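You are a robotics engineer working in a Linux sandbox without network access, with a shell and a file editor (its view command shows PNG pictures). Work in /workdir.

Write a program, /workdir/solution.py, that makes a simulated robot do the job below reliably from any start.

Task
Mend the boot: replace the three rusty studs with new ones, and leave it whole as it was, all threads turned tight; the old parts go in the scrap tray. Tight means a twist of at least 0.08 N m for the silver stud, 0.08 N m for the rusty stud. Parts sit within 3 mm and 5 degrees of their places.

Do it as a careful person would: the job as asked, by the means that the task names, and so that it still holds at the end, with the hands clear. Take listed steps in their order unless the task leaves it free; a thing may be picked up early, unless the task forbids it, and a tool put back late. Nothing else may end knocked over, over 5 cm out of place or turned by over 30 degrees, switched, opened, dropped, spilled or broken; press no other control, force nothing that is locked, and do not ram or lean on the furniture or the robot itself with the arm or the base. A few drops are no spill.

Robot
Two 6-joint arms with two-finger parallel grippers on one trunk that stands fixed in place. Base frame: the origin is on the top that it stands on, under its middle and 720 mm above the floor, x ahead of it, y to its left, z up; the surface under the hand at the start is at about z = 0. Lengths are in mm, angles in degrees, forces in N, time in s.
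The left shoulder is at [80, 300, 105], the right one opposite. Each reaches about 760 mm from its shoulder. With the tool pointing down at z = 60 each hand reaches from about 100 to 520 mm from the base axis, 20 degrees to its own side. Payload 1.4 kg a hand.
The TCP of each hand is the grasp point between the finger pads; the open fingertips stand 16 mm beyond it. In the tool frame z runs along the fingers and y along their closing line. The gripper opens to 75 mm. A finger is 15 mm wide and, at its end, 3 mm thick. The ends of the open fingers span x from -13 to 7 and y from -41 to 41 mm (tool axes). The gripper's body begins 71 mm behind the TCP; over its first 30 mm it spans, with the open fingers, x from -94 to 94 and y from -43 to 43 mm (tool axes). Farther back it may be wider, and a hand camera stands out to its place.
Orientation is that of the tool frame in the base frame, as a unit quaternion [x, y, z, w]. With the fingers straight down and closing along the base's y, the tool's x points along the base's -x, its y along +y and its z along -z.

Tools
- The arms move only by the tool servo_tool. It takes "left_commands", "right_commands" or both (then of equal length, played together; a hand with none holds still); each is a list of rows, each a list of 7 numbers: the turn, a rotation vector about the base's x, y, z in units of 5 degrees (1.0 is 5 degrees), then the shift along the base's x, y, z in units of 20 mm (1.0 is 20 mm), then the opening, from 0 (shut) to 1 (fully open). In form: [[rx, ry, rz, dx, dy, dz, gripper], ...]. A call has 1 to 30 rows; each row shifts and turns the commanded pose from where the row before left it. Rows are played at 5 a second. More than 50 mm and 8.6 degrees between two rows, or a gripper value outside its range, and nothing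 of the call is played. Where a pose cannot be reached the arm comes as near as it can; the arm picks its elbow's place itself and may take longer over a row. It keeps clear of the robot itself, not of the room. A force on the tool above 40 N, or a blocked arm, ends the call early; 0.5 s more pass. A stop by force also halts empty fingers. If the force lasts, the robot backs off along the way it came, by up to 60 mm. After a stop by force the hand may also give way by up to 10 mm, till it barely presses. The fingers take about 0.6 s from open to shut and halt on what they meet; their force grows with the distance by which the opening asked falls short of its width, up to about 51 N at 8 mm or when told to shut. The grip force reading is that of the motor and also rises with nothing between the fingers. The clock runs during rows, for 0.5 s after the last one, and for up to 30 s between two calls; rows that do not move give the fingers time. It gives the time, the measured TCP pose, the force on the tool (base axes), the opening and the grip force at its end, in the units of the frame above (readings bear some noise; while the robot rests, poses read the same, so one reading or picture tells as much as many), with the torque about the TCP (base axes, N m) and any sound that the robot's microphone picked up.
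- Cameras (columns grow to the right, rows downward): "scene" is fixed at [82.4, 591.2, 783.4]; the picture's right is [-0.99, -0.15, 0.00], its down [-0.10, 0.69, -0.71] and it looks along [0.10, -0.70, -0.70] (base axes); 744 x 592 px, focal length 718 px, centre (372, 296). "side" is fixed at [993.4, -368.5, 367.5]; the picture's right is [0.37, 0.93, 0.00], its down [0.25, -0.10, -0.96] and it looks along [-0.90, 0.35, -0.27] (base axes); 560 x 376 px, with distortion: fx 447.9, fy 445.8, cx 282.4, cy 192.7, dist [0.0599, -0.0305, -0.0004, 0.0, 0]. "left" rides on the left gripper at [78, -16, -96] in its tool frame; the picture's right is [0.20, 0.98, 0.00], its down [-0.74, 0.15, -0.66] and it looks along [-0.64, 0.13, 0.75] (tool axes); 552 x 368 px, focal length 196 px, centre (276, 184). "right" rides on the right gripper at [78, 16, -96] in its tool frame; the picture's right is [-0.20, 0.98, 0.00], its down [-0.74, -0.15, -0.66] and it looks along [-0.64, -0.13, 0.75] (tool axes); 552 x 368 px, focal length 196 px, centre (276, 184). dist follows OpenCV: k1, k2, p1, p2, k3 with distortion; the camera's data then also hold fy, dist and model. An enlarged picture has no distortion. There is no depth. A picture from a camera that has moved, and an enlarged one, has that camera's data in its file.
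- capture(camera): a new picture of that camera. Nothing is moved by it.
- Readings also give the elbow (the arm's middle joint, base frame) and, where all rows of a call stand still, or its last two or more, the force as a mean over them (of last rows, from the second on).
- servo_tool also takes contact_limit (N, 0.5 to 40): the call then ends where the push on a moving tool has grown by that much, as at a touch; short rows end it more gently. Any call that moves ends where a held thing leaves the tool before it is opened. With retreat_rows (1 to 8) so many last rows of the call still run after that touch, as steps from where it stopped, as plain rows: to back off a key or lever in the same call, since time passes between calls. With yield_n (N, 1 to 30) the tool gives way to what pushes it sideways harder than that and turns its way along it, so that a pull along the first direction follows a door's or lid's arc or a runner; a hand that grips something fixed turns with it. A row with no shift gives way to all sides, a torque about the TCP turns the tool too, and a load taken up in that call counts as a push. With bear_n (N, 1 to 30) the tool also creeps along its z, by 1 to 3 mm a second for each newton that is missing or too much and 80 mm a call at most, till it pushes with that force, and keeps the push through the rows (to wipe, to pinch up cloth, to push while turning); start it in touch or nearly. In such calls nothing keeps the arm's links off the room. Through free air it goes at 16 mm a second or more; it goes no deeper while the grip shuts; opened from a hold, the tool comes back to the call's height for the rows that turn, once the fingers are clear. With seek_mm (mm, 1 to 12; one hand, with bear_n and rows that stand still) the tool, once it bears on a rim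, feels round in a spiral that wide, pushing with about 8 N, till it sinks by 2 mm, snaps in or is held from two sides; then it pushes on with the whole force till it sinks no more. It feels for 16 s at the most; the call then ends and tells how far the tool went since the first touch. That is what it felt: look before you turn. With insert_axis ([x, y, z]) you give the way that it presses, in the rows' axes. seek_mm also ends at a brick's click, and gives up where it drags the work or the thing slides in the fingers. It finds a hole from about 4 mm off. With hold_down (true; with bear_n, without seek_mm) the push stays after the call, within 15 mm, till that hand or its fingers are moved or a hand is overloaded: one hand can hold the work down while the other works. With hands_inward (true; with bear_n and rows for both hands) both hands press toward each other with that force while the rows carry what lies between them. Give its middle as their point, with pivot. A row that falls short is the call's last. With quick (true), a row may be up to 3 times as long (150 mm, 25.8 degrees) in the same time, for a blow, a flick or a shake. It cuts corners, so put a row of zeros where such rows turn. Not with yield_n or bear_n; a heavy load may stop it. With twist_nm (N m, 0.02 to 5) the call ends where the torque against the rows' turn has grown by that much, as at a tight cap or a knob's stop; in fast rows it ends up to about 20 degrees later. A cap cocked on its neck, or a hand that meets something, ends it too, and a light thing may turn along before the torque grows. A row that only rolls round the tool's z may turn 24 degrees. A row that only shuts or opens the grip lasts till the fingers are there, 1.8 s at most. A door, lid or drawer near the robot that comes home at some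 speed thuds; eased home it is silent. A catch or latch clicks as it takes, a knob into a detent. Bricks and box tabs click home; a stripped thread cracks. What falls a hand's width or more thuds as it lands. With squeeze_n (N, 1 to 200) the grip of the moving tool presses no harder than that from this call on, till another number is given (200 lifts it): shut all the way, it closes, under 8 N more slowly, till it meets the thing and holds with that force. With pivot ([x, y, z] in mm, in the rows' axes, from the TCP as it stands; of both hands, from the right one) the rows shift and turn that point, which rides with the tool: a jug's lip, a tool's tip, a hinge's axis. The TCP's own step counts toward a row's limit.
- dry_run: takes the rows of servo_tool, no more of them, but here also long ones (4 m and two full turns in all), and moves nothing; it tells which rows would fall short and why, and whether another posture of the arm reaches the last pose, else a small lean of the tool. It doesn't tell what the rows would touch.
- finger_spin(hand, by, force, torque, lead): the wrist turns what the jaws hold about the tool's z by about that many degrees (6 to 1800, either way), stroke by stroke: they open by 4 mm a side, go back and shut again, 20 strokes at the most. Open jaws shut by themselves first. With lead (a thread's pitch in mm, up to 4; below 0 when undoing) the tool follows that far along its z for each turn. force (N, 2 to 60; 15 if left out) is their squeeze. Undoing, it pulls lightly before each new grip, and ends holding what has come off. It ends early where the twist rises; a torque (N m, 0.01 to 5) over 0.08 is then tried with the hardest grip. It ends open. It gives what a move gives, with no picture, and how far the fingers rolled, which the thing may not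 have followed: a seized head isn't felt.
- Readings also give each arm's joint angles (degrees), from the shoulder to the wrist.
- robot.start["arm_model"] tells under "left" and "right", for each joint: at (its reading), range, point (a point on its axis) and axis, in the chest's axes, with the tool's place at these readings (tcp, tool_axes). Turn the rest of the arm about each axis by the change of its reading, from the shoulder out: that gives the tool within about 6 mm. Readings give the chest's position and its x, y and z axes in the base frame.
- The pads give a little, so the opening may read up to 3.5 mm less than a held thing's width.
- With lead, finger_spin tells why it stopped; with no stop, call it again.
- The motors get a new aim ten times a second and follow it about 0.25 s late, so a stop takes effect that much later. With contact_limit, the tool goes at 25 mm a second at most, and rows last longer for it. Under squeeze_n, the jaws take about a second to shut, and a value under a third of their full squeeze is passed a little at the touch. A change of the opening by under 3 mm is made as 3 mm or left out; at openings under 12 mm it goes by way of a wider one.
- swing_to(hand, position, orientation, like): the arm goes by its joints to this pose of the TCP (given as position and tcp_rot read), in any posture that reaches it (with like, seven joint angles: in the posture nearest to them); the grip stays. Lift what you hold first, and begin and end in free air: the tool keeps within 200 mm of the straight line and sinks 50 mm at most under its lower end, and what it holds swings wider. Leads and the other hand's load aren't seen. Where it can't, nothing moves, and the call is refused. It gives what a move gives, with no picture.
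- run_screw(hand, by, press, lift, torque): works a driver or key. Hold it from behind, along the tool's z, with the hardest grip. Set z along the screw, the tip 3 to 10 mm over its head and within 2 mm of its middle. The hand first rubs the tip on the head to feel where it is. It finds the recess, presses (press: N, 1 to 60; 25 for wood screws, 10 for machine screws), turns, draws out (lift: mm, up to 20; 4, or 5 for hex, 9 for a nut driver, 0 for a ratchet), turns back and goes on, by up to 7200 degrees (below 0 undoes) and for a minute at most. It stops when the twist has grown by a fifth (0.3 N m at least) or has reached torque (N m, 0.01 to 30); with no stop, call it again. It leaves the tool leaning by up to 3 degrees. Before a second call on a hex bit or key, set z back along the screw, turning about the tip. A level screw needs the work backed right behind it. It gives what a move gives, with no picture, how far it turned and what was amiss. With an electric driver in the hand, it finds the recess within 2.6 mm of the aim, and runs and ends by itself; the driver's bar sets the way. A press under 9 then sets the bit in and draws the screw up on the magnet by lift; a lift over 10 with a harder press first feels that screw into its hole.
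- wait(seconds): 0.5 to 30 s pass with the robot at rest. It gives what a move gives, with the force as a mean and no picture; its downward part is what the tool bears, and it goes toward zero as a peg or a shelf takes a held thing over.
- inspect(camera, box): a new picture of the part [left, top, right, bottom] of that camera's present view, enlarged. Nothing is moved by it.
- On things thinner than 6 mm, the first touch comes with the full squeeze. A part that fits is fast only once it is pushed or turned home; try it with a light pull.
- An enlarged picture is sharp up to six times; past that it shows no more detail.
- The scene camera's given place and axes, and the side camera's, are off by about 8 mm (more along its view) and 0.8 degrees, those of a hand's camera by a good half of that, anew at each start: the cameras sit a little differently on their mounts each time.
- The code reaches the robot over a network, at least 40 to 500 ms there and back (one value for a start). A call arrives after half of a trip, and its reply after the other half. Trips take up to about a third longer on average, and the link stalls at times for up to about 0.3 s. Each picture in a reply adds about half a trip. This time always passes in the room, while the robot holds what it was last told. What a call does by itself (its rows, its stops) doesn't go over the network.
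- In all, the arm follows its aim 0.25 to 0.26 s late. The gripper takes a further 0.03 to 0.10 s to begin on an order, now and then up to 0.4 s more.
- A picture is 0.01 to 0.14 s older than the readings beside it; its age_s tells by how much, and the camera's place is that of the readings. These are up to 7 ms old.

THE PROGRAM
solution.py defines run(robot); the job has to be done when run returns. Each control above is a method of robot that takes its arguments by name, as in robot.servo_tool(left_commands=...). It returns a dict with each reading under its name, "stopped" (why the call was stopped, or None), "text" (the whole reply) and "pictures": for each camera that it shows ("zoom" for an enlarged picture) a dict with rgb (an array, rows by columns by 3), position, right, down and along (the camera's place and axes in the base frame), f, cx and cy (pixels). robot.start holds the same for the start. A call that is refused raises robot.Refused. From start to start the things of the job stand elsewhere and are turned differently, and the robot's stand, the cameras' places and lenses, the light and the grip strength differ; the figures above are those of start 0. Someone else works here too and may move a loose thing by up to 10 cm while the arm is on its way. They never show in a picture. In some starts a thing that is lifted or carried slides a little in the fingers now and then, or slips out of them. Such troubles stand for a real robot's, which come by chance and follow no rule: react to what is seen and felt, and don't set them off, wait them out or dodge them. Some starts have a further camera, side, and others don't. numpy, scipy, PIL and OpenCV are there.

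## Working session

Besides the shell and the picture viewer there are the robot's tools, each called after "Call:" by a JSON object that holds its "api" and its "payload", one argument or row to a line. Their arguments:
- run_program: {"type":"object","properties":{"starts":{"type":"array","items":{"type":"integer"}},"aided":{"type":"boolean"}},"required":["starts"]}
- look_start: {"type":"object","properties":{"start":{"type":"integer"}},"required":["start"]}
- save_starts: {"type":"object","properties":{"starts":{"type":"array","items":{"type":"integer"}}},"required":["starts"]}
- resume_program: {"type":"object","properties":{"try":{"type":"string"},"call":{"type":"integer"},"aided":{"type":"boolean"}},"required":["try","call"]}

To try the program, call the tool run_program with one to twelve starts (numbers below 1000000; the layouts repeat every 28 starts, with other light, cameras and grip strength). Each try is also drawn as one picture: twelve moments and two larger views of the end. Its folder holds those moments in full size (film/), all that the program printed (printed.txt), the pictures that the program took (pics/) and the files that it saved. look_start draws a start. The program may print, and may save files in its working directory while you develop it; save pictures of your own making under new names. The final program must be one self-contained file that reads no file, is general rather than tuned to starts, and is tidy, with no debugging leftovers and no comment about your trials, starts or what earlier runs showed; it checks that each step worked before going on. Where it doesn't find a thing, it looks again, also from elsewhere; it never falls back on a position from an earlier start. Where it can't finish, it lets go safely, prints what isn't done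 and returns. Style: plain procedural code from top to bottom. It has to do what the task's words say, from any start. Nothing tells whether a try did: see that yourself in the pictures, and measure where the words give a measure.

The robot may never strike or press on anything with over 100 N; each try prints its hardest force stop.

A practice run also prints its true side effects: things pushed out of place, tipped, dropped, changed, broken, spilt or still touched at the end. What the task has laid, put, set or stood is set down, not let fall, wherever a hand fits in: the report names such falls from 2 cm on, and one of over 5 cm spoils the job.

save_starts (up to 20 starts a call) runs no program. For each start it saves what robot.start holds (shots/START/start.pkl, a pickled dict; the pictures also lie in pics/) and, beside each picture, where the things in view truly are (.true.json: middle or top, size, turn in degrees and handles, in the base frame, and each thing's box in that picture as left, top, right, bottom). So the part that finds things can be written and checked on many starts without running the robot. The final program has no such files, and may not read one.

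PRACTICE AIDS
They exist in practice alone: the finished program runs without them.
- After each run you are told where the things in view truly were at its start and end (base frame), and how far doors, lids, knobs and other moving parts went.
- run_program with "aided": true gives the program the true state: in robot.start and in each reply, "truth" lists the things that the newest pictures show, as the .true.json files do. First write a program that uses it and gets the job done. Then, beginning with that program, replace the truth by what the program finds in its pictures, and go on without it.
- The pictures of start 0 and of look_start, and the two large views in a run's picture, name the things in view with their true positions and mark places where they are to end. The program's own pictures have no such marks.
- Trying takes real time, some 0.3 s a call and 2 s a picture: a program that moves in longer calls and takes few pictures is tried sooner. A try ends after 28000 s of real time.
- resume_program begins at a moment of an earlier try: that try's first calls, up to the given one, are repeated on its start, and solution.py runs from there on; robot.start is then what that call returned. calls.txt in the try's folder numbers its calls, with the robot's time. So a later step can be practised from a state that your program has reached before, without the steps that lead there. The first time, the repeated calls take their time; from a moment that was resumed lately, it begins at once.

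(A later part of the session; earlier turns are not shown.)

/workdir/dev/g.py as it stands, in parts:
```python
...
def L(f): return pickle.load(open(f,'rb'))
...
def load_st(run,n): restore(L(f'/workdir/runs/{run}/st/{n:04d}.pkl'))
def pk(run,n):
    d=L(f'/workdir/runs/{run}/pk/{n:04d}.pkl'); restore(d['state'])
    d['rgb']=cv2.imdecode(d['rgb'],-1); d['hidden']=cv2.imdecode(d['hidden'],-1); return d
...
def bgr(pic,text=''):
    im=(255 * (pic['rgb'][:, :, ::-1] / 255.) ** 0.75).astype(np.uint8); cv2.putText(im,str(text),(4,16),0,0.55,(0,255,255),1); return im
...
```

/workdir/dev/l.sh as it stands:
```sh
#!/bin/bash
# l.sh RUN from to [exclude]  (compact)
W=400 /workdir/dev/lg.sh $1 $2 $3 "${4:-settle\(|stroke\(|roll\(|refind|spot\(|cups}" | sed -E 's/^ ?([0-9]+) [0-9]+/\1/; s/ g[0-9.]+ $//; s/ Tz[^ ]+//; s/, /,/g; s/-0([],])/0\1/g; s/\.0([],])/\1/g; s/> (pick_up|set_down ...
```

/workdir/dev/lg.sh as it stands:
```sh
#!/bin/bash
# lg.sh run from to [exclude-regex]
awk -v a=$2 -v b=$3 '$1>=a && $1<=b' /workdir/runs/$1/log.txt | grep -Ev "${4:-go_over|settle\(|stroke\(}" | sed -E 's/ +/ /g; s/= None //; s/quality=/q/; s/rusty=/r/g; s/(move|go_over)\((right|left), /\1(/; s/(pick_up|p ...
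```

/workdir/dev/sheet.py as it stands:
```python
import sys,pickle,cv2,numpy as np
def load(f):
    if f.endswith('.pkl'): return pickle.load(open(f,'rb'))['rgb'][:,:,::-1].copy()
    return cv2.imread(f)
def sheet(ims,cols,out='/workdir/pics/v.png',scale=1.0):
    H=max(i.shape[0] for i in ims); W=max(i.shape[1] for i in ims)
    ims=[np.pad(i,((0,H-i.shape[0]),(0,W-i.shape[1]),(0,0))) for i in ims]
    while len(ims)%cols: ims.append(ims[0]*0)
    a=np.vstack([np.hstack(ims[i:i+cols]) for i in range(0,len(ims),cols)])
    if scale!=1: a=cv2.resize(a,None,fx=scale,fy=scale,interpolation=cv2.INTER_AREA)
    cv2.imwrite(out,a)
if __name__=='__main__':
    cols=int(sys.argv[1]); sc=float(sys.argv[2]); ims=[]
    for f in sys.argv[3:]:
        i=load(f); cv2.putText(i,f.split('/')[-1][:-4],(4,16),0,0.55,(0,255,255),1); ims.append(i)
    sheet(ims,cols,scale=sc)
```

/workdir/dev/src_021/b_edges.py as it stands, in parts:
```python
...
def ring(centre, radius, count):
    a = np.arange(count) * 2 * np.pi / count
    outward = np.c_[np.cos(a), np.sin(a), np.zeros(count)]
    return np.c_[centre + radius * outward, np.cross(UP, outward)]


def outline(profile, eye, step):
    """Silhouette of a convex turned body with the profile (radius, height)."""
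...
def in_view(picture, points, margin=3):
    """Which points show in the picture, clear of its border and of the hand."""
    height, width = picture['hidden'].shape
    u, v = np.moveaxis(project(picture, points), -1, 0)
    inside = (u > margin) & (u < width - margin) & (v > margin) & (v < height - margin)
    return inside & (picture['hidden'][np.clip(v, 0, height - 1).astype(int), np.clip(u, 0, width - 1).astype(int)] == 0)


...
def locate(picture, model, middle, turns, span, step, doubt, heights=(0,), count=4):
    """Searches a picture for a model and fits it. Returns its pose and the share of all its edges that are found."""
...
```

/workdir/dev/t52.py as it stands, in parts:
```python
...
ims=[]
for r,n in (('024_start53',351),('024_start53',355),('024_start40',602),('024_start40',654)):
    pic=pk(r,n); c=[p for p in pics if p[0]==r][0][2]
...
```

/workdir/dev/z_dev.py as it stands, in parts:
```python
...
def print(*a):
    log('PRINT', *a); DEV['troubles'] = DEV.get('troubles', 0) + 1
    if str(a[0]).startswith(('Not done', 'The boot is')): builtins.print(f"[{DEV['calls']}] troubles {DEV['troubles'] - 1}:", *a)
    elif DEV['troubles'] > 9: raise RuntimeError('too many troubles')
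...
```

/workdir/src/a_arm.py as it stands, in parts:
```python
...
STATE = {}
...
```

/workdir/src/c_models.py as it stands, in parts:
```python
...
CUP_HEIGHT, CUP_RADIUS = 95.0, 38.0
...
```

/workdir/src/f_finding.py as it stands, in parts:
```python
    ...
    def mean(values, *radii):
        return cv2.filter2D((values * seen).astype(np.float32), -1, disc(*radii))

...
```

View /workdir/pics/v.png

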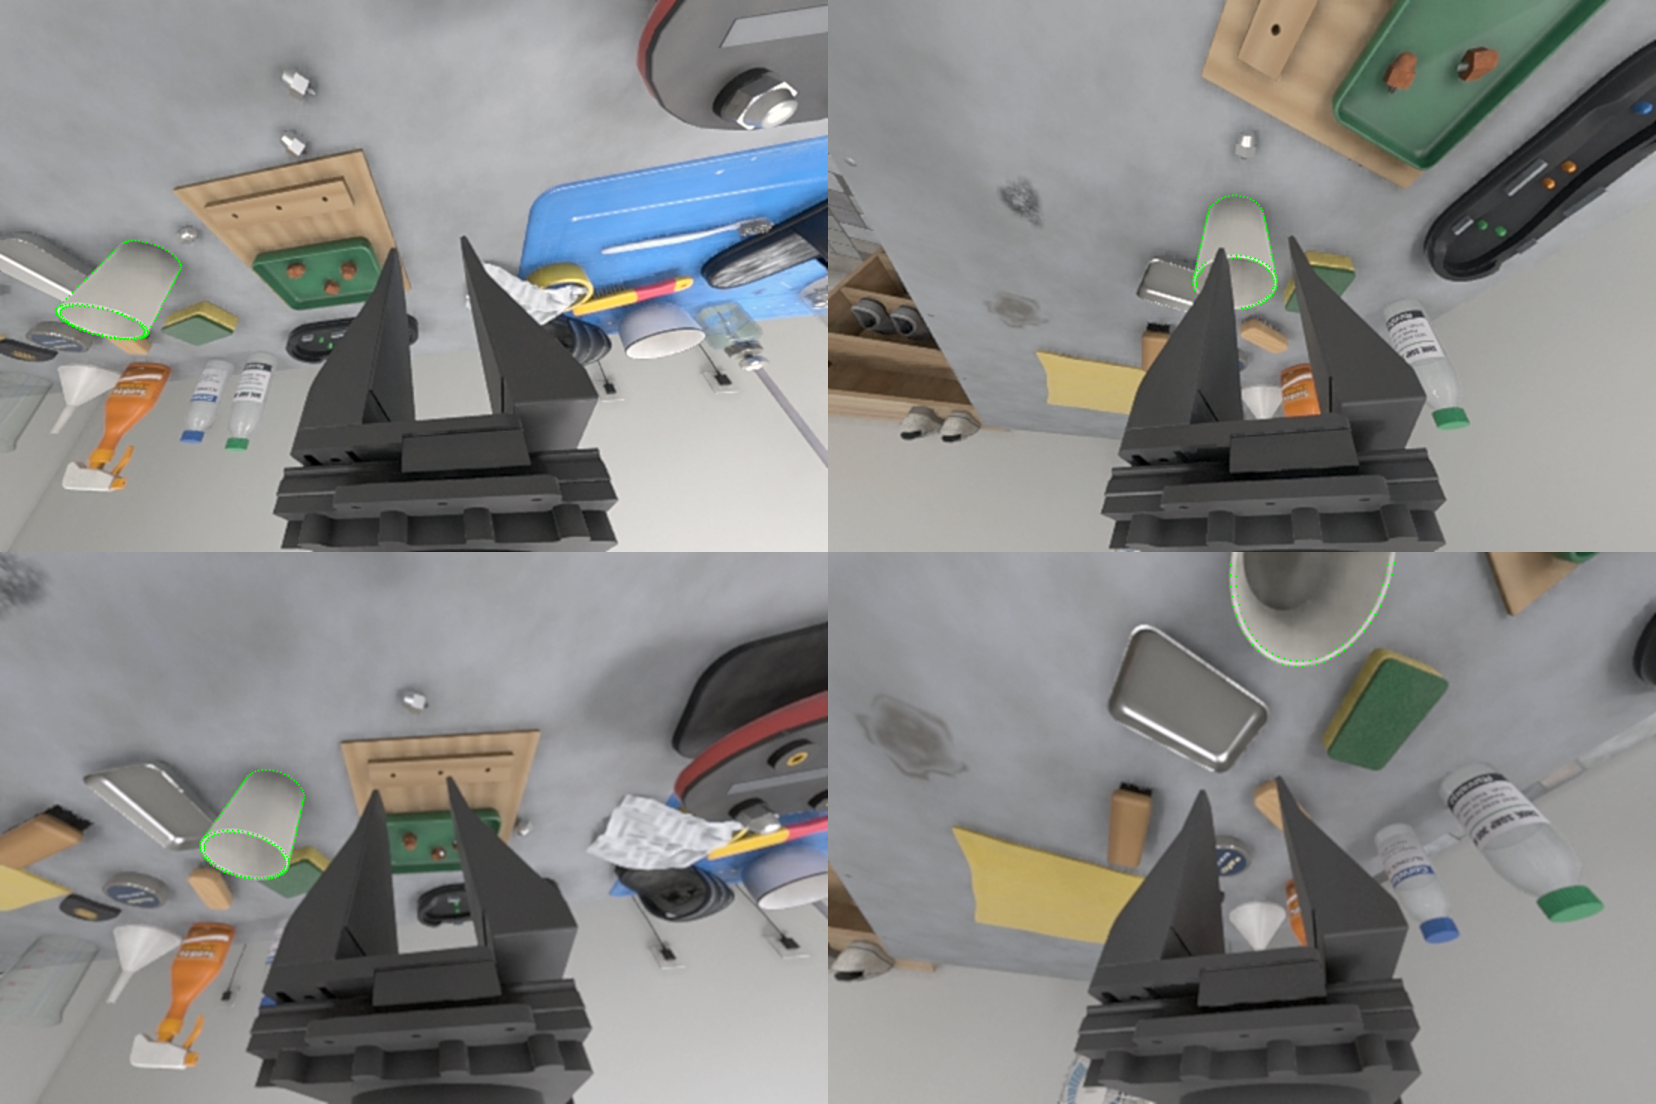

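```bash
cd /workdir/dev; cat > t53.py <<'E'
from g import *
pics=L('cuppics.pkl')
def model(eye):
    return np.vstack([ring(np.zeros(3), CUP_RADIUS, 60), outline(np.array([[32,-95],[38,0.]]),eye,4)])
res=[]; t=time.time()
for r,n,c in pics:
    pic=pk(r,n); middle=np.r_[pic['eye'][:2],95]
    vis=in_view(pic,ring(c,38,20)[:,:3]).mean(); dist=np.linalg.norm((c-pic['eye'])[:2])
    p0,_,q0=locate(pic,cup_model,middle,[np.eye(3)],330,2.5,(20,20,6,2,2,1),(-8,0,8))
    p,_,q=locate(pic,model,middle,[np.eye(3)],450,2.5,(20,20,6,2,2,1),(-14,-7,0,7,14))
    e0=np.linalg.norm((p0-c)[:2]); e=np.linalg.norm((p-c)[:2])
    if vis>0.3 and dist<480 or q>0.45: print(r[-2:],n,'vis %.1f d %.0f | old q %.2f e %.0f | new q %.2f e %.0f z %.0f'%(vis,dist,q0,e0,q,e,p[2]), p if e>40 else '')
print((time.time()-t)/len(pics))
E
python3 t53.py
```

```text
29 6 vis 0.0 d 465 | old q 0.42 e 577 | new q 0.56 e 639 z 101 [485.7   43.98 101.23]
29 8 vis 0.0 d 554 | old q 0.43 e 760 | new q 0.54 e 687 z 110 [510.35  87.38 110.04]
29 10 vis 1.0 d 349 | old q 0.68 e 22 | new q 0.88 e 21 z 77 
29 94 vis 0.0 d 576 | old q 0.55 e 724 | new q 0.68 e 689 z 116 [482.83  97.32 116.32]
29 106 vis 0.6 d 271 | old q 0.70 e 27 | new q 0.83 e 24 z 80 
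29 219 vis 0.0 d 531 | old q 0.44 e 279 | new q 0.59 e 683 z 107 [486.96  89.28 106.63]
29 242 vis 0.0 d 442 | old q 0.38 e 595 | new q 0.58 e 653 z 113 [480.63  60.69 113.37]
29 373 vis 0.0 d 355 | old q 0.58 e 675 | new q 0.45 e 661 z 90 [387.2   86.37  90.15]
29 525 vis 0.5 d 312 | old q 0.32 e 262 | new q 0.38 e 285 z 81 [ 431.25 -312.38   81.27]
29 686 vis 0.6 d 212 | old q 0.50 e 35 | new q 0.68 e 31 z 90 
29 752 vis 0.0 d 460 | old q 0.44 e 601 | new q 0.48 e 664 z 103 [482.94  71.42 102.62]
30 6 vis 0.0 d 404 | old q 0.30 e 553 | new q 0.46 e 726 z 101 [398.65 250.57 100.65]
30 10 vis 0.6 d 274 | old q 0.47 e 187 | new q 0.66 e 6 z 102 
30 95 vis 0.0 d 533 | old q 0.48 e 702 | new q 0.60 e 672 z 116 [481.43 179.83 116.43]
30 106 vis 0.0 d 264 | old q 0.66 e 612 | new q 0.72 e 603 z 114 [513.46  97.51 113.72]
30 206 vis 0.0 d 269 | old q 0.47 e 544 | new q 0.69 e 615 z 117 [525.57 105.61 116.67]
33 8 vis 0.0 d 402 | old q 0.57 e 677 | new q 0.48 e 641 z 109 [373.48 167.4  108.77]
33 10 vis 0.0 d 531 | old q 0.67 e 709 | new q 0.66 e 664 z 115 [482.56 170.86 115.47]
33 12 vis 0.8 d 272 | old q 0.73 e 19 | new q 0.89 e 15 z 91 
33 147 vis 0.0 d 537 | old q 0.56 e 702 | new q 0.66 e 658 z 117 [470.61 168.49 117.22]
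33 160 vis 0.0 d 259 | old q 0.69 e 614 | new q 0.72 e 615 z 110 [531.15 103.5  109.9 ]
33 177 vis 0.0 d 440 | old q 0.42 e 469 | new q 0.65 e 646 z 114 [492.3  150.06 114.45]
33 180 vis 0.0 d 453 | old q 0.40 e 470 | new q 0.66 e 643 z 114 [484.7  148.47 113.58]
33 276 vis 0.0 d 413 | old q 0.45 e 457 | new q 0.57 e 658 z 100 [517.22 154.89 100.37]
33 547 vis 0.0 d 311 | old q 0.49 e 270 | new q 0.45 e 272 z 91 [ 449.97 -237.26   91.23]
33 675 vis 0.0 d 449 | old q 0.46 e 536 | new q 0.53 e 528 z 92 [58.58 -5.14 92.48]
33 686 vis 0.8 d 73 | old q 0.73 e 11 | new q 0.80 e 9 z 93 
33 697 vis 0.8 d 58 | old q 0.39 e 213 | new q 0.72 e 9 z 89 
33 733 vis 1.0 d 118 | old q 0.81 e 11 | new q 0.94 e 9 z 96 
36 6 vis 0.0 d 375 | old q 0.80 e 628 | new q 0.69 e 635 z 101 [510.37 132.29 101.26]
36 8 vis 0.8 d 280 | old q 0.65 e 5 | new q 0.76 e 7 z 90 
36 101 vis 0.0 d 482 | old q 0.51 e 763 | new q 0.58 e 662 z 114 [500.71 163.54 113.76]
36 149 vis 0.4 d 221 | old q 0.52 e 558 | new q 0.59 e 621 z 112 [541.16 106.27 111.7 ]
36 424 vis 0.5 d 230 | old q 0.51 e 20 | new q 0.62 e 24 z 83 
36 843 vis 0.0 d 286 | old q 0.45 e 233 | new q 0.46 e 632 z 93 [375.58 158.46  92.78]
36 916 vis 0.5 d 31 | old q 0.31 e 105 | new q 0.39 e 62 z 111 [ 300.92 -531.76  111.13]
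40 8 vis 0.0 d 403 | old q 0.55 e 677 | new q 0.46 e 668 z 97 [389.19 193.71  96.98]
40 12 vis 0.6 d 269 | old q 0.50 e 11 | new q 0.71 e 9 z 100 
40 123 vis 0.6 d 180 | old q 0.39 e 349 | new q 0.60 e 15 z 86 
40 575 vis 0.5 d 298 | old q 0.35 e 160 | new q 0.35 e 170 z 107 [ 317.35 -299.85  107.11]
40 607 vis 0.0 d 263 | old q 0.46 e 527 | new q 0.65 e 616 z 112 [530.82 104.8  111.89]
40 654 vis 0.5 d 55 | old q 0.31 e 92 | new q 0.34 e 338 z 111 [ 468.49 -768.76  111.15]
40 669 vis 1.0 d 272 | old q 0.64 e 11 | new q 0.72 e 12 z 99 
45 8 vis 0.0 d 528 | old q 0.59 e 696 | new q 0.65 e 656 z 114 [476.82 113.92 113.62]
45 10 vis 1.0 d 310 | old q 0.74 e 4 | new q 0.87 e 5 z 92 
45 236 vis 1.0 d 208 | old q 0.82 e 3 | new q 0.75 e 7 z 88 
45 429 vis 0.5 d 216 | old q 0.46 e 15 | new q 0.66 e 12 z 90 
45 739 vis 0.0 d 283 | old q 0.71 e 621 | new q 0.72 e 616 z 113 [528.49  55.97 112.94]
45 886 vis 0.6 d 70 | old q 0.37 e 89 | new q 0.30 e 97 z 80 [ 399.48 -558.67   80.11]
45 895 vis 1.0 d 105 | old q 0.64 e 13 | new q 0.94 e 10 z 94 
45 970 vis 0.9 d 202 | old q 0.79 e 7 | new q 0.71 e 8 z 86 
46 10 vis 0.7 d 274 | old q 0.60 e 4 | new q 0.74 e 2 z 92 
46 104 vis 0.0 d 545 | old q 0.56 e 706 | new q 0.64 e 665 z 116 [471.46 175.45 116.45]
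46 117 vis 1.0 d 175 | old q 0.88 e 2 | new q 0.88 e 2 z 90 
46 133 vis 0.0 d 438 | old q 0.42 e 463 | new q 0.55 e 671 z 99 [521.49 167.17  99.17]
46 136 vis 0.0 d 451 | old q 0.42 e 465 | new q 0.57 e 682 z 95 [528.29 176.63  95.4 ]
46 807 vis 0.8 d 62 | old q 0.81 e 1 | new q 0.83 e 1 z 93 
46 848 vis 0.5 d 214 | old q 0.49 e 8 | new q 0.53 e 18 z 82 
53 6 vis 0.0 d 490 | old q 0.37 e 689 | new q 0.52 e 659 z 81 [519.63 -45.    81.06]
53 8 vis 0.0 d 491 | old q 0.67 e 687 | new q 0.45 e 687 z 79 [385.22  13.31  78.78]
53 10 vis 1.0 d 434 | old q 0.55 e 666 | new q 0.86 e 4 z 99 
53 15 vis 0.0 d 631 | old q 0.32 e 738 | new q 0.59 e 696 z 115 [494.19   0.89 114.79]
53 18 vis 0.0 d 650 | old q 0.35 e 716 | new q 0.54 e 698 z 112 [482.16   6.28 112.05]
53 107 vis 1.0 d 268 | old q 0.68 e 4 | new q 0.79 e 5 z 92 
53 122 vis 0.0 d 528 | old q 0.42 e 513 | new q 0.52 e 684 z 104 [518.35 -18.79 103.89]
53 125 vis 0.0 d 545 | old q 0.41 e 518 | new q 0.50 e 680 z 109 [508.83 -20.2  108.75]
53 297 vis 1.0 d 385 | old q 0.40 e 312 | new q 0.84 e 5 z 96 
53 322 vis 1.0 d 441 | old q 0.49 e 458 | new q 0.82 e 5 z 98 
53 355 vis 0.7 d 206 | old q 0.57 e 4 | new q 0.73 e 7 z 97 
0.2574903796417545
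```

```bash
cd /workdir; W=230 dev/l.sh 024_start46 476 492 "spot\(|refind|settle" | head -30; echo; W=230 dev/l.sh 024_start53 308 326 "spot\(|refind|settle" | head -30; cd dev; python3 - <<'E'
from g import *
for r,n in (('024_start46',484),('024_start46',485),('024_start53',316),('024_start53',317),('024_start30',304)):
    try: load_st(r,n); print(r,n,STATE['reading']['text'][:700].replace('\n',' | '))
    except Exception as e: print(e)
E
```

```text
477 move([222.2,-156.9,19.6],<y-256 z[-0.05,0.2,-0.98]>) -> r [222,-156.8,18.9] <y-257 z[-0.05,0.2,-0.98]> F[0.5,1.5,0.6] w38.0
478 shut(right,25) = 22.30 -> r [222,-157.5,17.7] <y-257 z[-0.05,0.2,-0.98]> F[-0.4,1.3,2.5] w22.3
479 move([222,-157.5,41.7],<y-256 z[-0.05,0.2,-0.98]>) -> r [220.8,-158.1,41.7] <y-256 z[-0.05,0.2,-0.98]> F[-0.9,0,-1.5] w22.3
480 measure_held() = pic ([0.1,1.8,11.2],<y59 z[-0.5,-0.86,0.09]>) world ([218.4,-156.3,30.8],<y44 z[0.72,0.7,0.01]>)TRUE silver [222,-155,32] yaw134.0 tilt90 z[24,41] 
480 plan_standing(0) 
480 > lay_down()
481 go_over([197.9,-324.3,181],<y-10 z[0,0,-1]>) -> r [195.1,-325.8,180.8] <y-10 z[0.16,-0.03,-0.99]> F[0.8,0.4,0.9] w22.3
483 measure_held() = pic ([-0.5,2,12.1],<y59 z[-0.5,-0.86,0.11]>) world ([197.8,-324.3,168.9],<y-69 z[0.36,-0.93,-0.02]>)TRUE silver [198,-327,170] yaw21.0 tilt91 z[161,179] 
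483 plan_laying(list11,([241.9,-619.3,13],[99.4,-542.8,13],[196.9,-202.3,13],[208.9,-203.8,13],[403.9,-61.3,13],[96.4,-515.8,13],[333.4,-613.3,13],[352.9,-169.3,13])) = ([143,-441.5,20.9],<y-121 z[-0.16,0,-0.99]>) 
484 STOP stopped in row 11 (right hand): the held thing left the tool; the commanded pose is now the measured one
484 SOUND ['heard: thud']
484 PRINT put_in: stopped in row 11 (right hand): the held thing left the tool; the commanded pose is now the measured one
485 > put_in(0)
485 > find_loose(False,3)
486 go_over([200,-300,181],<y0 z[0,0,-1]>) -> r [198.2,-300.4,182.8] <y-0 z[0.17,0,-0.99]> F[0.5,-0.5,0.2] w31.0
487 cups ([308.1,-465.2,92.8])
488 lying_stud = {p=[369.7,-155,9] R=<y-165 z[-0.97,-0.26,-0.01]> q0.72 high=0.43 rFalse} TRUE silver [371,-158,9] yaw105.0 tilt90 z[-4,21] 
488 < find_loose = {p=[369.7,-155,9] R=<y-165 z[-0.97,-0.26,-0.01]> q0.72 high=0.43 rFalse} 
488 > pick_up
489 go_over([351.6,-163.4,181],<y25 z[0,0,-1]>) -> r [349.8,-164.8,184.4] <y25 z[0.11,0.05,-0.99]> F[-1.5,-0.3,-2.1] w31.0
491 lying_stud = {p=[370.8,-155.3,7.4] R=<y-165 z[-0.97,-0.25,-0.04]> q0.55 high=-1.23 rFalse} TRUE silver [371,-158,9] yaw105.0 tilt90 z[-4,21] 
491 plan_grip = ([368.4,-157.7,19.2],<y75 z[0.05,0.2,-0.98]>,38) 

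308 shut(right,25) = 20.00 -> r [280.8,-346.8,16.3] <y79 z[0.04,0.2,-0.98]> F[0.1,-0.9,2.7] w20.0
309 move([280.8,-346.8,40.3],<y79 z[0.04,0.2,-0.98]>) -> r [281.3,-347,40.6] <y79 z[0.04,0.2,-0.98]> F[0.6,-0.4,-1.5] w20.0
310 measure_held() = pic ([-2,0,11.6],<y-165 z[0.95,0.26,-0.17]>) world ([282.1,-342.7,29.6],<y-116 z[-0.43,-0.9,-0.03]>)TRUE silver [283,-339,33] yaw-25.0 tilt90 z[24,41] 
310 plan_standing(0) 
310 > lay_down()
311 go_over([197.9,-324.3,181],<y-10 z[0,0,-1]>) -> r [199.2,-323.1,180.4] <y-10 z[0.21,-0.02,-0.98]> F[1.3,-0.5,1.4] w18.3
313 measure_held() = pic ([-2.5,0.1,11.8],<y-180 z[0.99,0,-0.15]>) world ([204.2,-323.7,169.4],<y-190 z[-0.98,0.17,-0.06]>)TRUE silver [200,-319,171] yaw-100.0 tilt91 z[162,180] 
313 plan_laying(list15,([278.8,-574.4,13],[215.8,-412.4,13],[409.3,-254.9,13],[226.3,-356.9,13])) = ([185.3,-349.5,20.2],<y64 z[0.04,0.09,-0.99]>) 
314 go_over([185.3,-349.5,55.2],<y64 z[0.04,0.09,-0.99]>) -> r [185.3,-350,55.2] <y64 z[0.04,0.08,-1]> F[0.1,-0.2,1.2] w18.3
314 > set_down
315 move([185.3,-349.5,28.2],<y64 z[0.04,0.09,-0.99]>) -> r [185.2,-349.9,27.8] <y64 z[0.04,0.09,-0.99]> F[-1,1.9,13.6] w13.3
316 STOP stopped in row 2 (right hand): the held thing left the tool; the commanded pose is now the measured one
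316 PRINT put_in: stopped in row 2 (right hand): the held thing left the tool; the commanded pose is now the measured one
317 > put_in(0)
317 > find_loose(False,3)
318 go_over([200,-300,181],<y0 z[0,0,-1]>) -> r [198.3,-300.2,180.7] <y0 z[0.21,0.01,-0.98]> F[-2,0.6,-1.8] w31.0
320 lying_stud = {p=[192,-346.6,9] R=<y-117 z[-0.46,-0.89,0.01]> q0.54 high=0.46 rFalse} TRUE silver [187,-345,9] yaw-27.0 tilt90 z[-4,21] 
320 < find_loose = {p=[192,-346.6,9] R=<y-117 z[-0.46,-0.89,0.01]> q0.54 high=0.46 rFalse} 
320 > pick_up
321 go_over([173.1,-339.9,181],<y-19 z[0,0,-1]>) -> r [174.3,-339.8,183.1] <y-20 z[0.28,-0.09,-0.96]> F[1.1,0.1,1] w31.0
323 lying_stud = {p=[192,-347.3,9.4] R=<y-117 z[-0.46,-0.89,0]> q0.48 high=0.93 rFalse} TRUE silver [187,-345,9] yaw-27.0 tilt90 z[-4,21] 
323 plan_grip = ([191.5,-348.2,20.4],<y63 z[0,0,-1]>,31) 
325 go_over([191.5,-348.2,60.4],<y63 z[0,0,-1]>) -> r [191.3,-347.3,61] <y63 z[0.01,0.01,-1]> F[-0.4,1.5,1.7] w31.0
326 lying_stud = {p=[187.4,-348.9,8] R=<y-116 z[-0.44,-0.89,-0.07]> q0.54 high=-0.76 rFalse} TRUE silver [187,-345,9] yaw-27.0 tilt90 z[-4,21] 
326 plan_grip = ([186.9,-349.8,18.7],<y64 z[0,0,-1]>,31) 
[Errno 2] No such file or directory: '/workdir/runs/024_start46/st/0484.pkl'
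024_start46 485 time: 838.1 | left_position: [253.7, 434.1, 184.2] | left_tcp_rot: [-0.281, 0.959, -0.002, 0.034] | left_force: [-1.1, -1.1, 0.3] | left_mean force: [-0.24, 0.08, 0.18] | left_wrist_torque: [-0.01, 0.0, -0.02] | left_grip_width: 31.3 | left_finger_force: 0.0 | left_joint angles: [-35.2, -0.2, 0.0, 90.7, 85.9, 88.6, -2.5] | left_elbow: [76.2, 311.0, 369.0] | right_position: [144.9, -438.8, 180.7] | right_tcp_rot: [0.848, 0.521, -0.074, 0.068] | right_force: [0.8, 0.3, -0.5] | right_mean force: [0.12, 0.05, 0.18] | right_wrist_torque: [0.02, 0.01, 0.02] | right_grip_width: 31.0 | right_finger_force: 0.1 | right_joint angles: [-62.9, -24.0, 0.0, 109.5, 86.0, 97.8, 53.4] | right_elbow: [20.0, -222.0, 346.1] | right joints allow a tu
[Errno 2] No such file or directory: '/workdir/runs/024_start53/st/0316.pkl'
024_start53 317 time: 528.7 | left_position: [246.1, 432.4, 180.2] | left_tcp_rot: [-0.3, 0.954, 0.009, 0.023] | left_force: [-0.2, -0.1, 0.2] | left_mean force: [-0.18, 0.06, 0.06] | left_wrist_torque: [0.01, -0.02, 0.0] | left_grip_width: 75.1 | left_finger_force: 0.1 | left_joint angles: [-35.2, -1.3, 0.0, 92.9, 85.7, 90.2, -0.3] | left_elbow: [70.9, 307.9, 369.0] | right_position: [185.5, -347.9, 31.6] | right_tcp_rot: [-0.503, 0.863, 0.041, 0.037] | right_force: [-0.6, 0.0, -0.2] | right_mean force: [-0.16, 0.56, 0.39] | right_wrist_torque: [-0.01, 0.01, 0.0] | right_grip_width: 31.0 | right_finger_force: 0.2 | right_joint angles: [-11.0, -26.5, 0.0, 145.4, 61.0, 83.7, -71.4] | right_elbow: [-36.0, -280.9, 341.0] | right joints allow a tur
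024_start30 304 time: 523.2 | left_position: [255.0, 438.1, 180.5] | left_tcp_rot: [-0.283, 0.959, 0.003, 0.025] | left_force: [0.2, -0.8, 1.0] | left_mean force: [-0.03, -0.23, 0.04] | left_wrist_torque: [0.01, -0.01, 0.02] | left_grip_width: 31.1 | left_finger_force: 0.0 | left_joint angles: [-35.3, 1.1, 0.0, 90.4, 85.8, 89.4, -2.3] | left_elbow: [80.1, 314.0, 369.1] | right_position: [156.6, 9.5, 138.6] | right_tcp_rot: [-0.65, 0.756, 0.044, 0.064] | right_force: [-0.8, 0.2, 0.3] | right_mean force: [-0.09, -0.18, -0.56] | right_wrist_torque: [-0.01, -0.05, -0.01] | right_grip_width: 31.1 | right_finger_force: 0.0 | right_joint angles: [73.6, 12.9, 0.0, 86.2, 72.0, 89.8, -7.7] | right_elbow: [82.0, -223.9, 362.0] | right joints allow a turn 
```

```bash
cd /workdir/dev; cat t46.py; cat t47.py | head -30
```

```text
from g import *
import re
rows=[]
for f in sorted(glob.glob('/workdir/runs/02[14]_start*/log.txt')):
    run=f.split('/')[-2]
    for l in open(f):
        m=re.match(r'\s*(\d+)\s+\d+\s+lying_stud\(.*= \{p=\[(.*?)\] R=<y(-?\d+) z\[(.*?)\]> quality=([\d.]+) high=(-?[\d.]+) rusty=(\w+)\} TRUE (\w+)',l)
        if m: rows.append(dict(run=run,n=int(m[1]),p=np.array(eval(m[2])),z=np.array(eval(m[4])),q=float(m[5]),high=float(m[6]),rusty=m[7]=='True',true=m[8]))
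for r in rows:
    d=L(f"/workdir/runs/{r['run']}/pk/{r['n']:04d}.pkl"); v=d['eye']-r['p']; r['dist']=np.linalg.norm(v); r['cos']=unit(v)@r['z']
pickle.dump(rows,open('lying.pkl','wb'))
import matplotlib; matplotlib.use('Agg'); import matplotlib.pyplot as plt
fig,ax=plt.subplots(1,2,figsize=(13,5))
for t,c in (('none','r'),('silver','b'),('rusty','orange')):
    R=[r for r in rows if r['true']==t]
    ax[0].scatter([r['cos'] for r in R],[r['q'] for r in R],c=c,s=8); ax[1].scatter([r['dist'] for r in R],[r['q'] for r in R],c=c,s=8)
ax[0].grid();ax[1].grid();plt.tight_layout();plt.savefig('/workdir/pics/v.png',dpi=80)
from g import *
rows=L('lying.pkl')
bins=[0,.28,.32,.36,.4,.44,.48,.52,.56,.6,1]
print(bins)
for lo,hi in ((0,200),(200,300),(300,380),(380,600)):
    for t in ('none','silver','rusty'):
        R=[r for r in rows if r['true']==t and lo<=r['dist']<hi]
        print(lo,hi,t,np.histogram([r['q'] for r in R],bins)[0])
F=[r for r in rows if r['true']=='none' and r['q']>.38]
print([(round(r['cos'],1),int(r['dist'])) for r in F])
ims=[]
G=[r for r in rows if r['true']=='silver' and r['q']<.42]
import random; random.seed(1); random.shuffle(F); random.shuffle(G)
for r in F[:12]+G[:12]:
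    pic=pk(r['run'],r['n']); u=project(pic,r['p']).astype(int); im=cv2.copyMakeBorder(bgr(pic),100,100,100,100,0)[u[1]:u[1]+200,u[0]:u[0]+200].copy()
    cv2.putText(im,f"{r['run'][2]}s{r['run'][9:]} {r['n']} q{r['q']}",(2,14),0,.5,(0,255,255),1); ims.append(im)
sheet(ims,6,scale=1.2)
```

```bash
cd /workdir/dev; python3 t47.py | head -15; python3 - <<'E'
from g import *
rows=L('lying.pkl')
print([(r['run'][-2:],r['n'],r['q'],int(r['dist']),int(r['p'][2])) for r in rows if r['true']=='silver' and r['q']<.45 and r['dist']<330 and r['p'][2]<60])
print([(r['run'][-2:],r['n'],r['q'],int(r['dist']),r['p'].astype(int).tolist()) for r in rows if r['true']=='none' and r['q']>.31 and r['dist']<380])
E
```

```text
[0, 0.28, 0.32, 0.36, 0.4, 0.44, 0.48, 0.52, 0.56, 0.6, 1]
0 200 none [4 4 2 1 0 0 0 0 0 0]
0 200 silver [ 0  1  0  3  7  9 30 44 39 84]
0 200 rusty [ 0  0  0  0  0  0  1  0  0 11]
200 300 none [20 29  3  3  0  0  0  0  0  0]
200 300 silver [ 6  5  0  3  6 15 50 63 29 10]
200 300 rusty [ 1  0  1  0  0  0  0  3  6 37]
300 380 none [79 15 30  9  0  0  0  0  0  0]
300 380 silver [ 2  5  4 10  6  1  3 10  3 21]
300 380 rusty [ 0  0  0  0  1  0  4 10  2  9]
380 600 none [44 73 94 41 12 11 11  2  0  0]
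380 600 silver [0 0 0 1 0 1 0 2 1 8]
380 600 rusty [0 0 0 0 0 0 0 0 0 5]
[(np.float64(0.7), 430), (np.float64(-0.0), 418), (np.float64(-0.9), 461), (np.float64(-0.0), 413), (np.float64(-0.0), 451), (np.float64(-1.0), 314), (np.float64(-0.0), 439), (np.float64(-0.0), 447), (np.float64(-0.0), 445), (np.float64(-0.0), 441), (np.float64(0.0), 416), (np.float64(-0.0), 423), (np.float64(-0.0), 413), (np.float64(0.0), 427), (np.float64(0.0), 382), (np.float64(1.0), 431), (np.float64(1.0), 435), (np.float64(-0.0), 424), (np.float64(0.7), 432), (np.float64(-0.0), 423), (np.float64(-0.0), 457), (np.float64(-0.0), 449), (np.float64(-0.0), 456), (np.float64(-0.0), 447), (np.float64(-0.0), 449), (np.float64(-0.0), 444), (np.float64(-0.0), 445), (np.float64(-0.0), 447), (np.float64(-0.0), 449), (np.float64(-0.0), 453), (np.float64(-0.0), 414), (np.float64(-0.0), 453), (np.float64(-0.0), 414), (np.float64(0.0), 435), (np.float64(-0.0), 451), (np.float64(-0.0), 414), (np.float64(-0.0), 450), (np.float64(-0.0), 455), (np.float64(-0.0), 414), (np.float64(-0.0), 414), (np.float64(-0.0), 452), (np.float64(0.0), 436), (np.float64(-0.0), 450), (np.float64(-0.0), 406), (np.float64(-0.0), 406)]
[('12', 406, 0.37, 279, 24), ('12', 407, 0.43, 285, 20), ('12', 410, 0.37, 279, 23), ('12', 414, 0.42, 162, 23), ('12', 424, 0.36, 283, 24), ('12', 425, 0.31, 297, 9), ('t2', 332, 0.42, 172, 23), ('t2', 364, 0.44, 278, 29), ('t3', 357, 0.43, 165, 19), ('t3', 366, 0.44, 269, 22), ('t3', 374, 0.44, 167, 9), ('t3', 452, 0.43, 141, 25), ('t3', 456, 0.4, 188, 16), ('t3', 459, 0.4, 144, 23), ('t8', 723, 0.44, 166, 12), ('t8', 797, 0.43, 147, 17), ('t8', 804, 0.36, 167, 14), ('t8', 806, 0.39, 151, 12), ('t8', 963, 0.38, 156, 9), ('40', 749, 0.44, 280, 10), ('46', 801, 0.37, 310, 9), ('46', 817, 0.19, 307, 8), ('46',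 827, 0.33, 301, 14), ('46', 844, 0.21, 306, 8), ('53', 352, 0.43, 279, 5), ('53', 371, 0.44, 277, 6), ('53', 507, 0.43, 280, 7), ('53', 518, 0.44, 277, 7), ('53', 541, 0.44, 274, 9), ('53', 553, 0.43, 275, 7), ('53', 572, 0.44, 276, 6), ('53', 584, 0.43, 278, 7), ('53', 733, 0.44, 277, 8), ('53', 743, 0.43, 276, 8)]
[('t1', 408, 0.34, 341, [578, -374, 16]), ('t1', 409, 0.37, 341, [579, -374, 16]), ('t1', 437, 0.35, 350, [587, -376, 10]), ('t1', 438, 0.35, 349, [586, -376, 10]), ('t1', 466, 0.37, 349, [586, -376, 11]), ('t1', 467, 0.37, 349, [586, -376, 11]), ('t1', 1054, 0.32, 335, [570, -374, 18]), ('12', 403, 0.34, 171, [174, -407, 11]), ('12', 638, 0.37, 361, [304, -31, 110]), ('12', 653, 0.35, 335, [281, -45, 111]), ('12', 658, 0.32, 347, [73, -549, 2]), ('12', 686, 0.33, 309, [256, -59, 115]), ('12', 701, 0.32, 333, [285, -50, 115]), ('12', 740, 0.39, 314, [275, -58, 126]), ('12', 743, 0.34, 185, [277, -60, 123]), ('12', 747, 0.38, 181, [295, -70, 122]), ('12', 771, 0.38, 374, [296, -554, 9]), ('12', 781, 0.37, 294, [303, -71, 116]), ('12', 801, 0.35, 337, [283, -40, 113]), ('12', 841, 0.35, 332, [282, -45, 113]), ('12', 857, 0.34, 331, [281, -46, 114]), ('12', 873, 0.35, 337, [284, -42, 112]), ('12', 900, 0.34, 333, [281, -44, 114]), ('12', 916, 0.32, 330, [282, -46, 114]), ('12', 931, 0.35, 334, [283, -47, 113]), ('12', 947, 0.36, 310, [269, -60, 124]), ('12', 952, 0.33, 339, [73, -548, 12]), ('33', 682, 0.36, 371, [333, -156, 16]), ('33', 719, 0.34, 378, [337, -151, 12]), ('33', 730, 0.35, 371, [333, -154, 17]), ('33', 744, 0.37, 372, [334, -154, 16]), ('33', 746, 0.32, 377, [317, -445, 9]), ('33', 763, 0.35, 375, [338, -151, 12]), ('33', 766, 0.34, 292, [329, -554, 9]), ('33', 774, 0.33, 373, [334, -152, 12]), ('36', 841, 0.34, 306, [261, -60, 119]), ('36', 891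, 0.34, 315, [261, -59, 109]), ('36', 917, 0.34, 301, [374, -583, 2]), ('36', 969, 0.34, 297, [375, -578, 3]), ('40', 666, 0.33, 339, [306, -60, 108]), ('40', 721, 0.35, 307, [267, -64, 123]), ('40', 745, 0.32, 317, [273, -57, 116]), ('46', 808, 0.36, 281, [323, -551, 9]), ('46', 833, 0.36, 278, [304, -551, 9]), ('46', 849, 0.32, 325, [96, -538, 0]), ('46', 852, 0.33, 310, [105, -531, 13]), ('46', 854, 0.34, 358, [261, -556, 1]), ('53', 744, 0.32, 283, [227, -364, 16])]
```

```bash
cd /workdir/dev; python3 - <<'E'
from g import *
rows=L('lying.pkl'); ims=[]
sel=[('024_start46',801),('024_start46',817),('024_start46',827),('024_start46',844),('024_start53',352),('024_start53',743),('024_start40',749),('024_start33',682)]
for r in rows:
    if (r['run'],r['n']) in sel:
        pic=pk(r['run'],r['n']); t=min([t for t in pic['truth'] if t['name'].endswith('stud')],key=lambda t:np.linalg.norm(np.array(t['centre'])-r['p']))
        print(r['run'],r['n'],r['p'],r['z'],r['q'],t['centre'],t['tilt'],t['yaw'])
        ims.append(bgr(pic,f"{r['run'][-2:]} {r['n']} q{r['q']}"))
sheet(ims,4,scale=0.75)
E
W=230 ./l.sh 024_start46 795 860 "spot\(|refind|settle|move" | grep -v "q0.[0-2].*none" | head -50
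```

```text
024_start33 682 [ 333.5 -156.    16.6] [-0.06  0.91  0.41] 0.36 [409.0, -177.0, 24.0] 0 136.0
024_start40 749 [ 230.6 -296.4   10.8] [-0.49 -0.87 -0.04] 0.44 [237.0, -288.0, 9.0] 90 -29.0
024_start46 801 [ 175.8 -113.6    9.8] [ 0.64 -0.77 -0.02] 0.37 [177.0, -117.0, 9.0] 90 -140.0
024_start46 817 [ 178.3 -118.7    8.2] [-0.37 -0.58  0.72] 0.19 [177.0, -117.0, 9.0] 90 -140.0
024_start46 827 [ 174.1 -116.9   14.6] [ 0.64 -0.77 -0.05] 0.33 [177.0, -117.0, 9.0] 90 -140.0
024_start46 844 [ 179.4 -120.2    8.9] [ 0.35 -0.94  0.02] 0.21 [177.0, -117.0, 9.0] 90 -140.0
024_start53 352 [ 170.6 -385.9    5.4] [ 0.72  0.69 -0.  ] 0.43 [164.0, -384.0, 9.0] 90 -46.0
024_start53 743 [ 167.8 -384.5    8.2] [-0.73 -0.68  0.04] 0.43 [164.0, -384.0, 9.0] 90 -46.0
797 seated_stud(right,3,0.00) = {out=0.06 flats=65.87} TRUE silver [163,18,120] yaw-114.0 tilt0 z[108,133] 
797 > put_in(4)
797 > find_loose(False,1)
798 go_over([200,-300,181],<y0 z[0,0,-1]>) -> r [200.9,-299.7,182.5] <y0 z[0.16,0,-0.99]> F[0.5,0.2,0.1] w31.3
799 cups ([310.3,-466.9,94])
800 lying_stud = {p=[245.3,-621.6,15.5] R=<y-226 z[-0.44,0.52,0.74]> q0.31 high=6.10 rFalse} TRUE none cpu2
801 lying_stud = {p=[175.8,-113.6,9.8] R=<y-50 z[0.64,-0.77,-0.02]> q0.37 high=1.26 rFalse} TRUE silver [177,-117,9] yaw-140.0 tilt90 z[0,17] cpu2
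803 lying_stud = {p=[412.5,-46.8,9.6] R=<y-132 z[-0.48,-0.6,0.64]> q0.32 high=0.16 rFalse} TRUE none cpu2
804 lying_stud = {p=[258.1,-542.3,16.3] R=<y-87 z[-0.01,-0.67,0.74]> q0.38 high=6.86 rFalse} TRUE none cpu2
805 lying_stud = {p=[317.9,-537,16.6] R=<y-143 z[-0.8,-0.6,-0.07]> q0.39 high=7.80 rFalse} TRUE none cpu2
805 < find_loose = {p=[317.9,-537,16.6] R=<y-143 z[-0.8,-0.6,-0.07]> q0.39 high=7.80 rFalse} 
805 > pick_up
806 go_over([303.2,-523.4,181],<y-43 z[0,0,-1]>) -> r [301.4,-522.2,180] <y-43 z[0.07,-0.07,-0.99]> F[-2.5,1.2,-0.9] w31.3
807 cups ([309.8,-468.7,95.3])
808 lying_stud = {p=[323.4,-551.9,9.3] R=<y88 z[0.03,0.93,-0.37]> q0.36 high=-0.47 rFalse} TRUE none cpu2
808 PRINT put_in: a stud is not where it was seen
808 > put_in(4)
808 > find_loose(False,1)
809 go_over([200,-300,181],<y0 z[0,0,-1]>) -> r [202.2,-299.4,182.1] <y0 z[0.17,0,-0.99]> F[0.7,-1.2,1.3] w31.3
810 cups ([311.8,-465.6,93.8])
811 lying_stud = {p=[252,-629.3,9.2] R=<y53 z[0.37,0.54,0.76]> q0.30 high=-0.42 rFalse} TRUE none cpu2
812 lying_stud = {p=[412.2,-44.7,8.4] R=<y-131 z[-0.44,-0.61,0.65]> q0.33 high=-0.99 rFalse} TRUE none cpu2
814 lying_stud = {p=[404.7,-475,12.4] R=<y-32 z[0.39,-0.3,-0.87]> q0.36 high=-1.18 rFalse} TRUE none cpu2
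815 lying_stud = {p=[323.8,-540.9,0.7] R=<y-143 z[-0.79,-0.6,-0.07]> q0.38 high=-8.11 rFalse} TRUE none cpu2
816 lying_stud = {p=[259.2,-542.2,15.6] R=<y-88 z[0,-0.67,0.74]> q0.33 high=6.19 rFalse} TRUE none cpu2
817 lying_stud = {p=[178.3,-118.7,8.2] R=<y-125 z[-0.37,-0.58,0.72]> q0.19 high=-1.12 rFalse} TRUE silver [177,-117,9] yaw-140.0 tilt90 z[0,17] 
818 lying_stud = {p=[376.2,-312,21.4] R=<y-12 z[0.98,-0.21,0.02]> q0.73 high=0.81 rTrue} TRUE rusty [379,-317,21] yaw77.0 tilt90 z[8,33] 
818 < find_loose = {p=[323.8,-540.9,0.7] R=<y-143 z[-0.79,-0.6,-0.07]> q0.38 high=-8.11 rFalse} 
818 > pick_up
819 go_over([309,-527.4,181],<y-42 z[0,0,-1]>) -> r [308.8,-527.6,181.6] <y-43 z[0.09,-0.09,-0.99]> F[-2.1,2.4,-0.7] w31.3
820 cups ([310,-468.6,95.2])
821 PRINT put_in: a stud is not where it was seen
821 > put_in(4)
821 > find_loose(False,1)
822 go_over([200,-300,181],<y0 z[0,0,-1]>) -> r [200.5,-298.9,180] <y0 z[0.16,0,-0.99]> F[1.8,-0.8,2.2] w31.3
823 cups ([311.7,-466.1,94])
824 lying_stud = {p=[251.3,-632.9,8.1] R=<y-228 z[-0.41,0.55,0.73]> q0.32 high=-1.26 rFalse} TRUE none cpu2
825 lying_stud = {p=[411.5,-47.3,9.8] R=<y-131 z[-0.45,-0.61,0.65]> q0.31 high=0.43 rFalse} TRUE none cpu2
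827 lying_stud = {p=[174.1,-116.9,14.6] R=<y-51 z[0.64,-0.77,-0.05]> q0.33 high=5.88 rFalse} TRUE silver [177,-117,9] yaw-140.0 tilt90 z[0,17] 
828 lying_stud = {p=[257.7,-539.5,19.3] R=<y-96 z[-0.03,-0.7,0.72]> q0.30 high=10.02 rFalse} TRUE none 
829 lying_stud = {p=[392.7,-473.9,1.2] R=<y56 z[0.53,0.85,-0.06]> q0.36 high=-7.52 rFalse} TRUE none cpu2
830 lying_stud = {p=[316.2,-532.7,9.5] R=<y-143 z[-0.79,-0.61,-0.07]> q0.39 high=0.71 rFalse} TRUE none cpu2
830 < find_loose = {p=[316.2,-532.7,9.5] R=<y-143 z[-0.79,-0.61,-0.07]> q0.39 high=0.71 rFalse} 
830 > pick_up
831 go_over([301.4,-519.2,181],<y-42 z[0,0,-1]>) -> r [300.4,-520.1,181.7] <y-43 z[0.08,-0.07,-0.99]> F[-0.2,1.8,-2] w31.3
832 cups ([310,-468.4,95.5])
833 lying_stud = {p=[304.6,-551,9.5] R=<y88 z[0.03,0.93,-0.37]> q0.36 high=-0.31 rFalse} TRUE none cpu2
833 plan_grip = ([304.6,-550,19.2],<y-92 z[0,0,-1]>,31) 
835 go_over([304.6,-550,59.2],<y-92 z[0,0,-1]>) -> r [305.8,-550.6,59.9] <y-92 z[0,0,-1]> F[-0.3,-0.1,2.5] w31.3
836 lying_stud = {p=[318.8,-563.4,9.4] R=<y-269 z[0.03,0.86,-0.5]> q0.30 high=-1.61 rFalse} TRUE none cpu2
```

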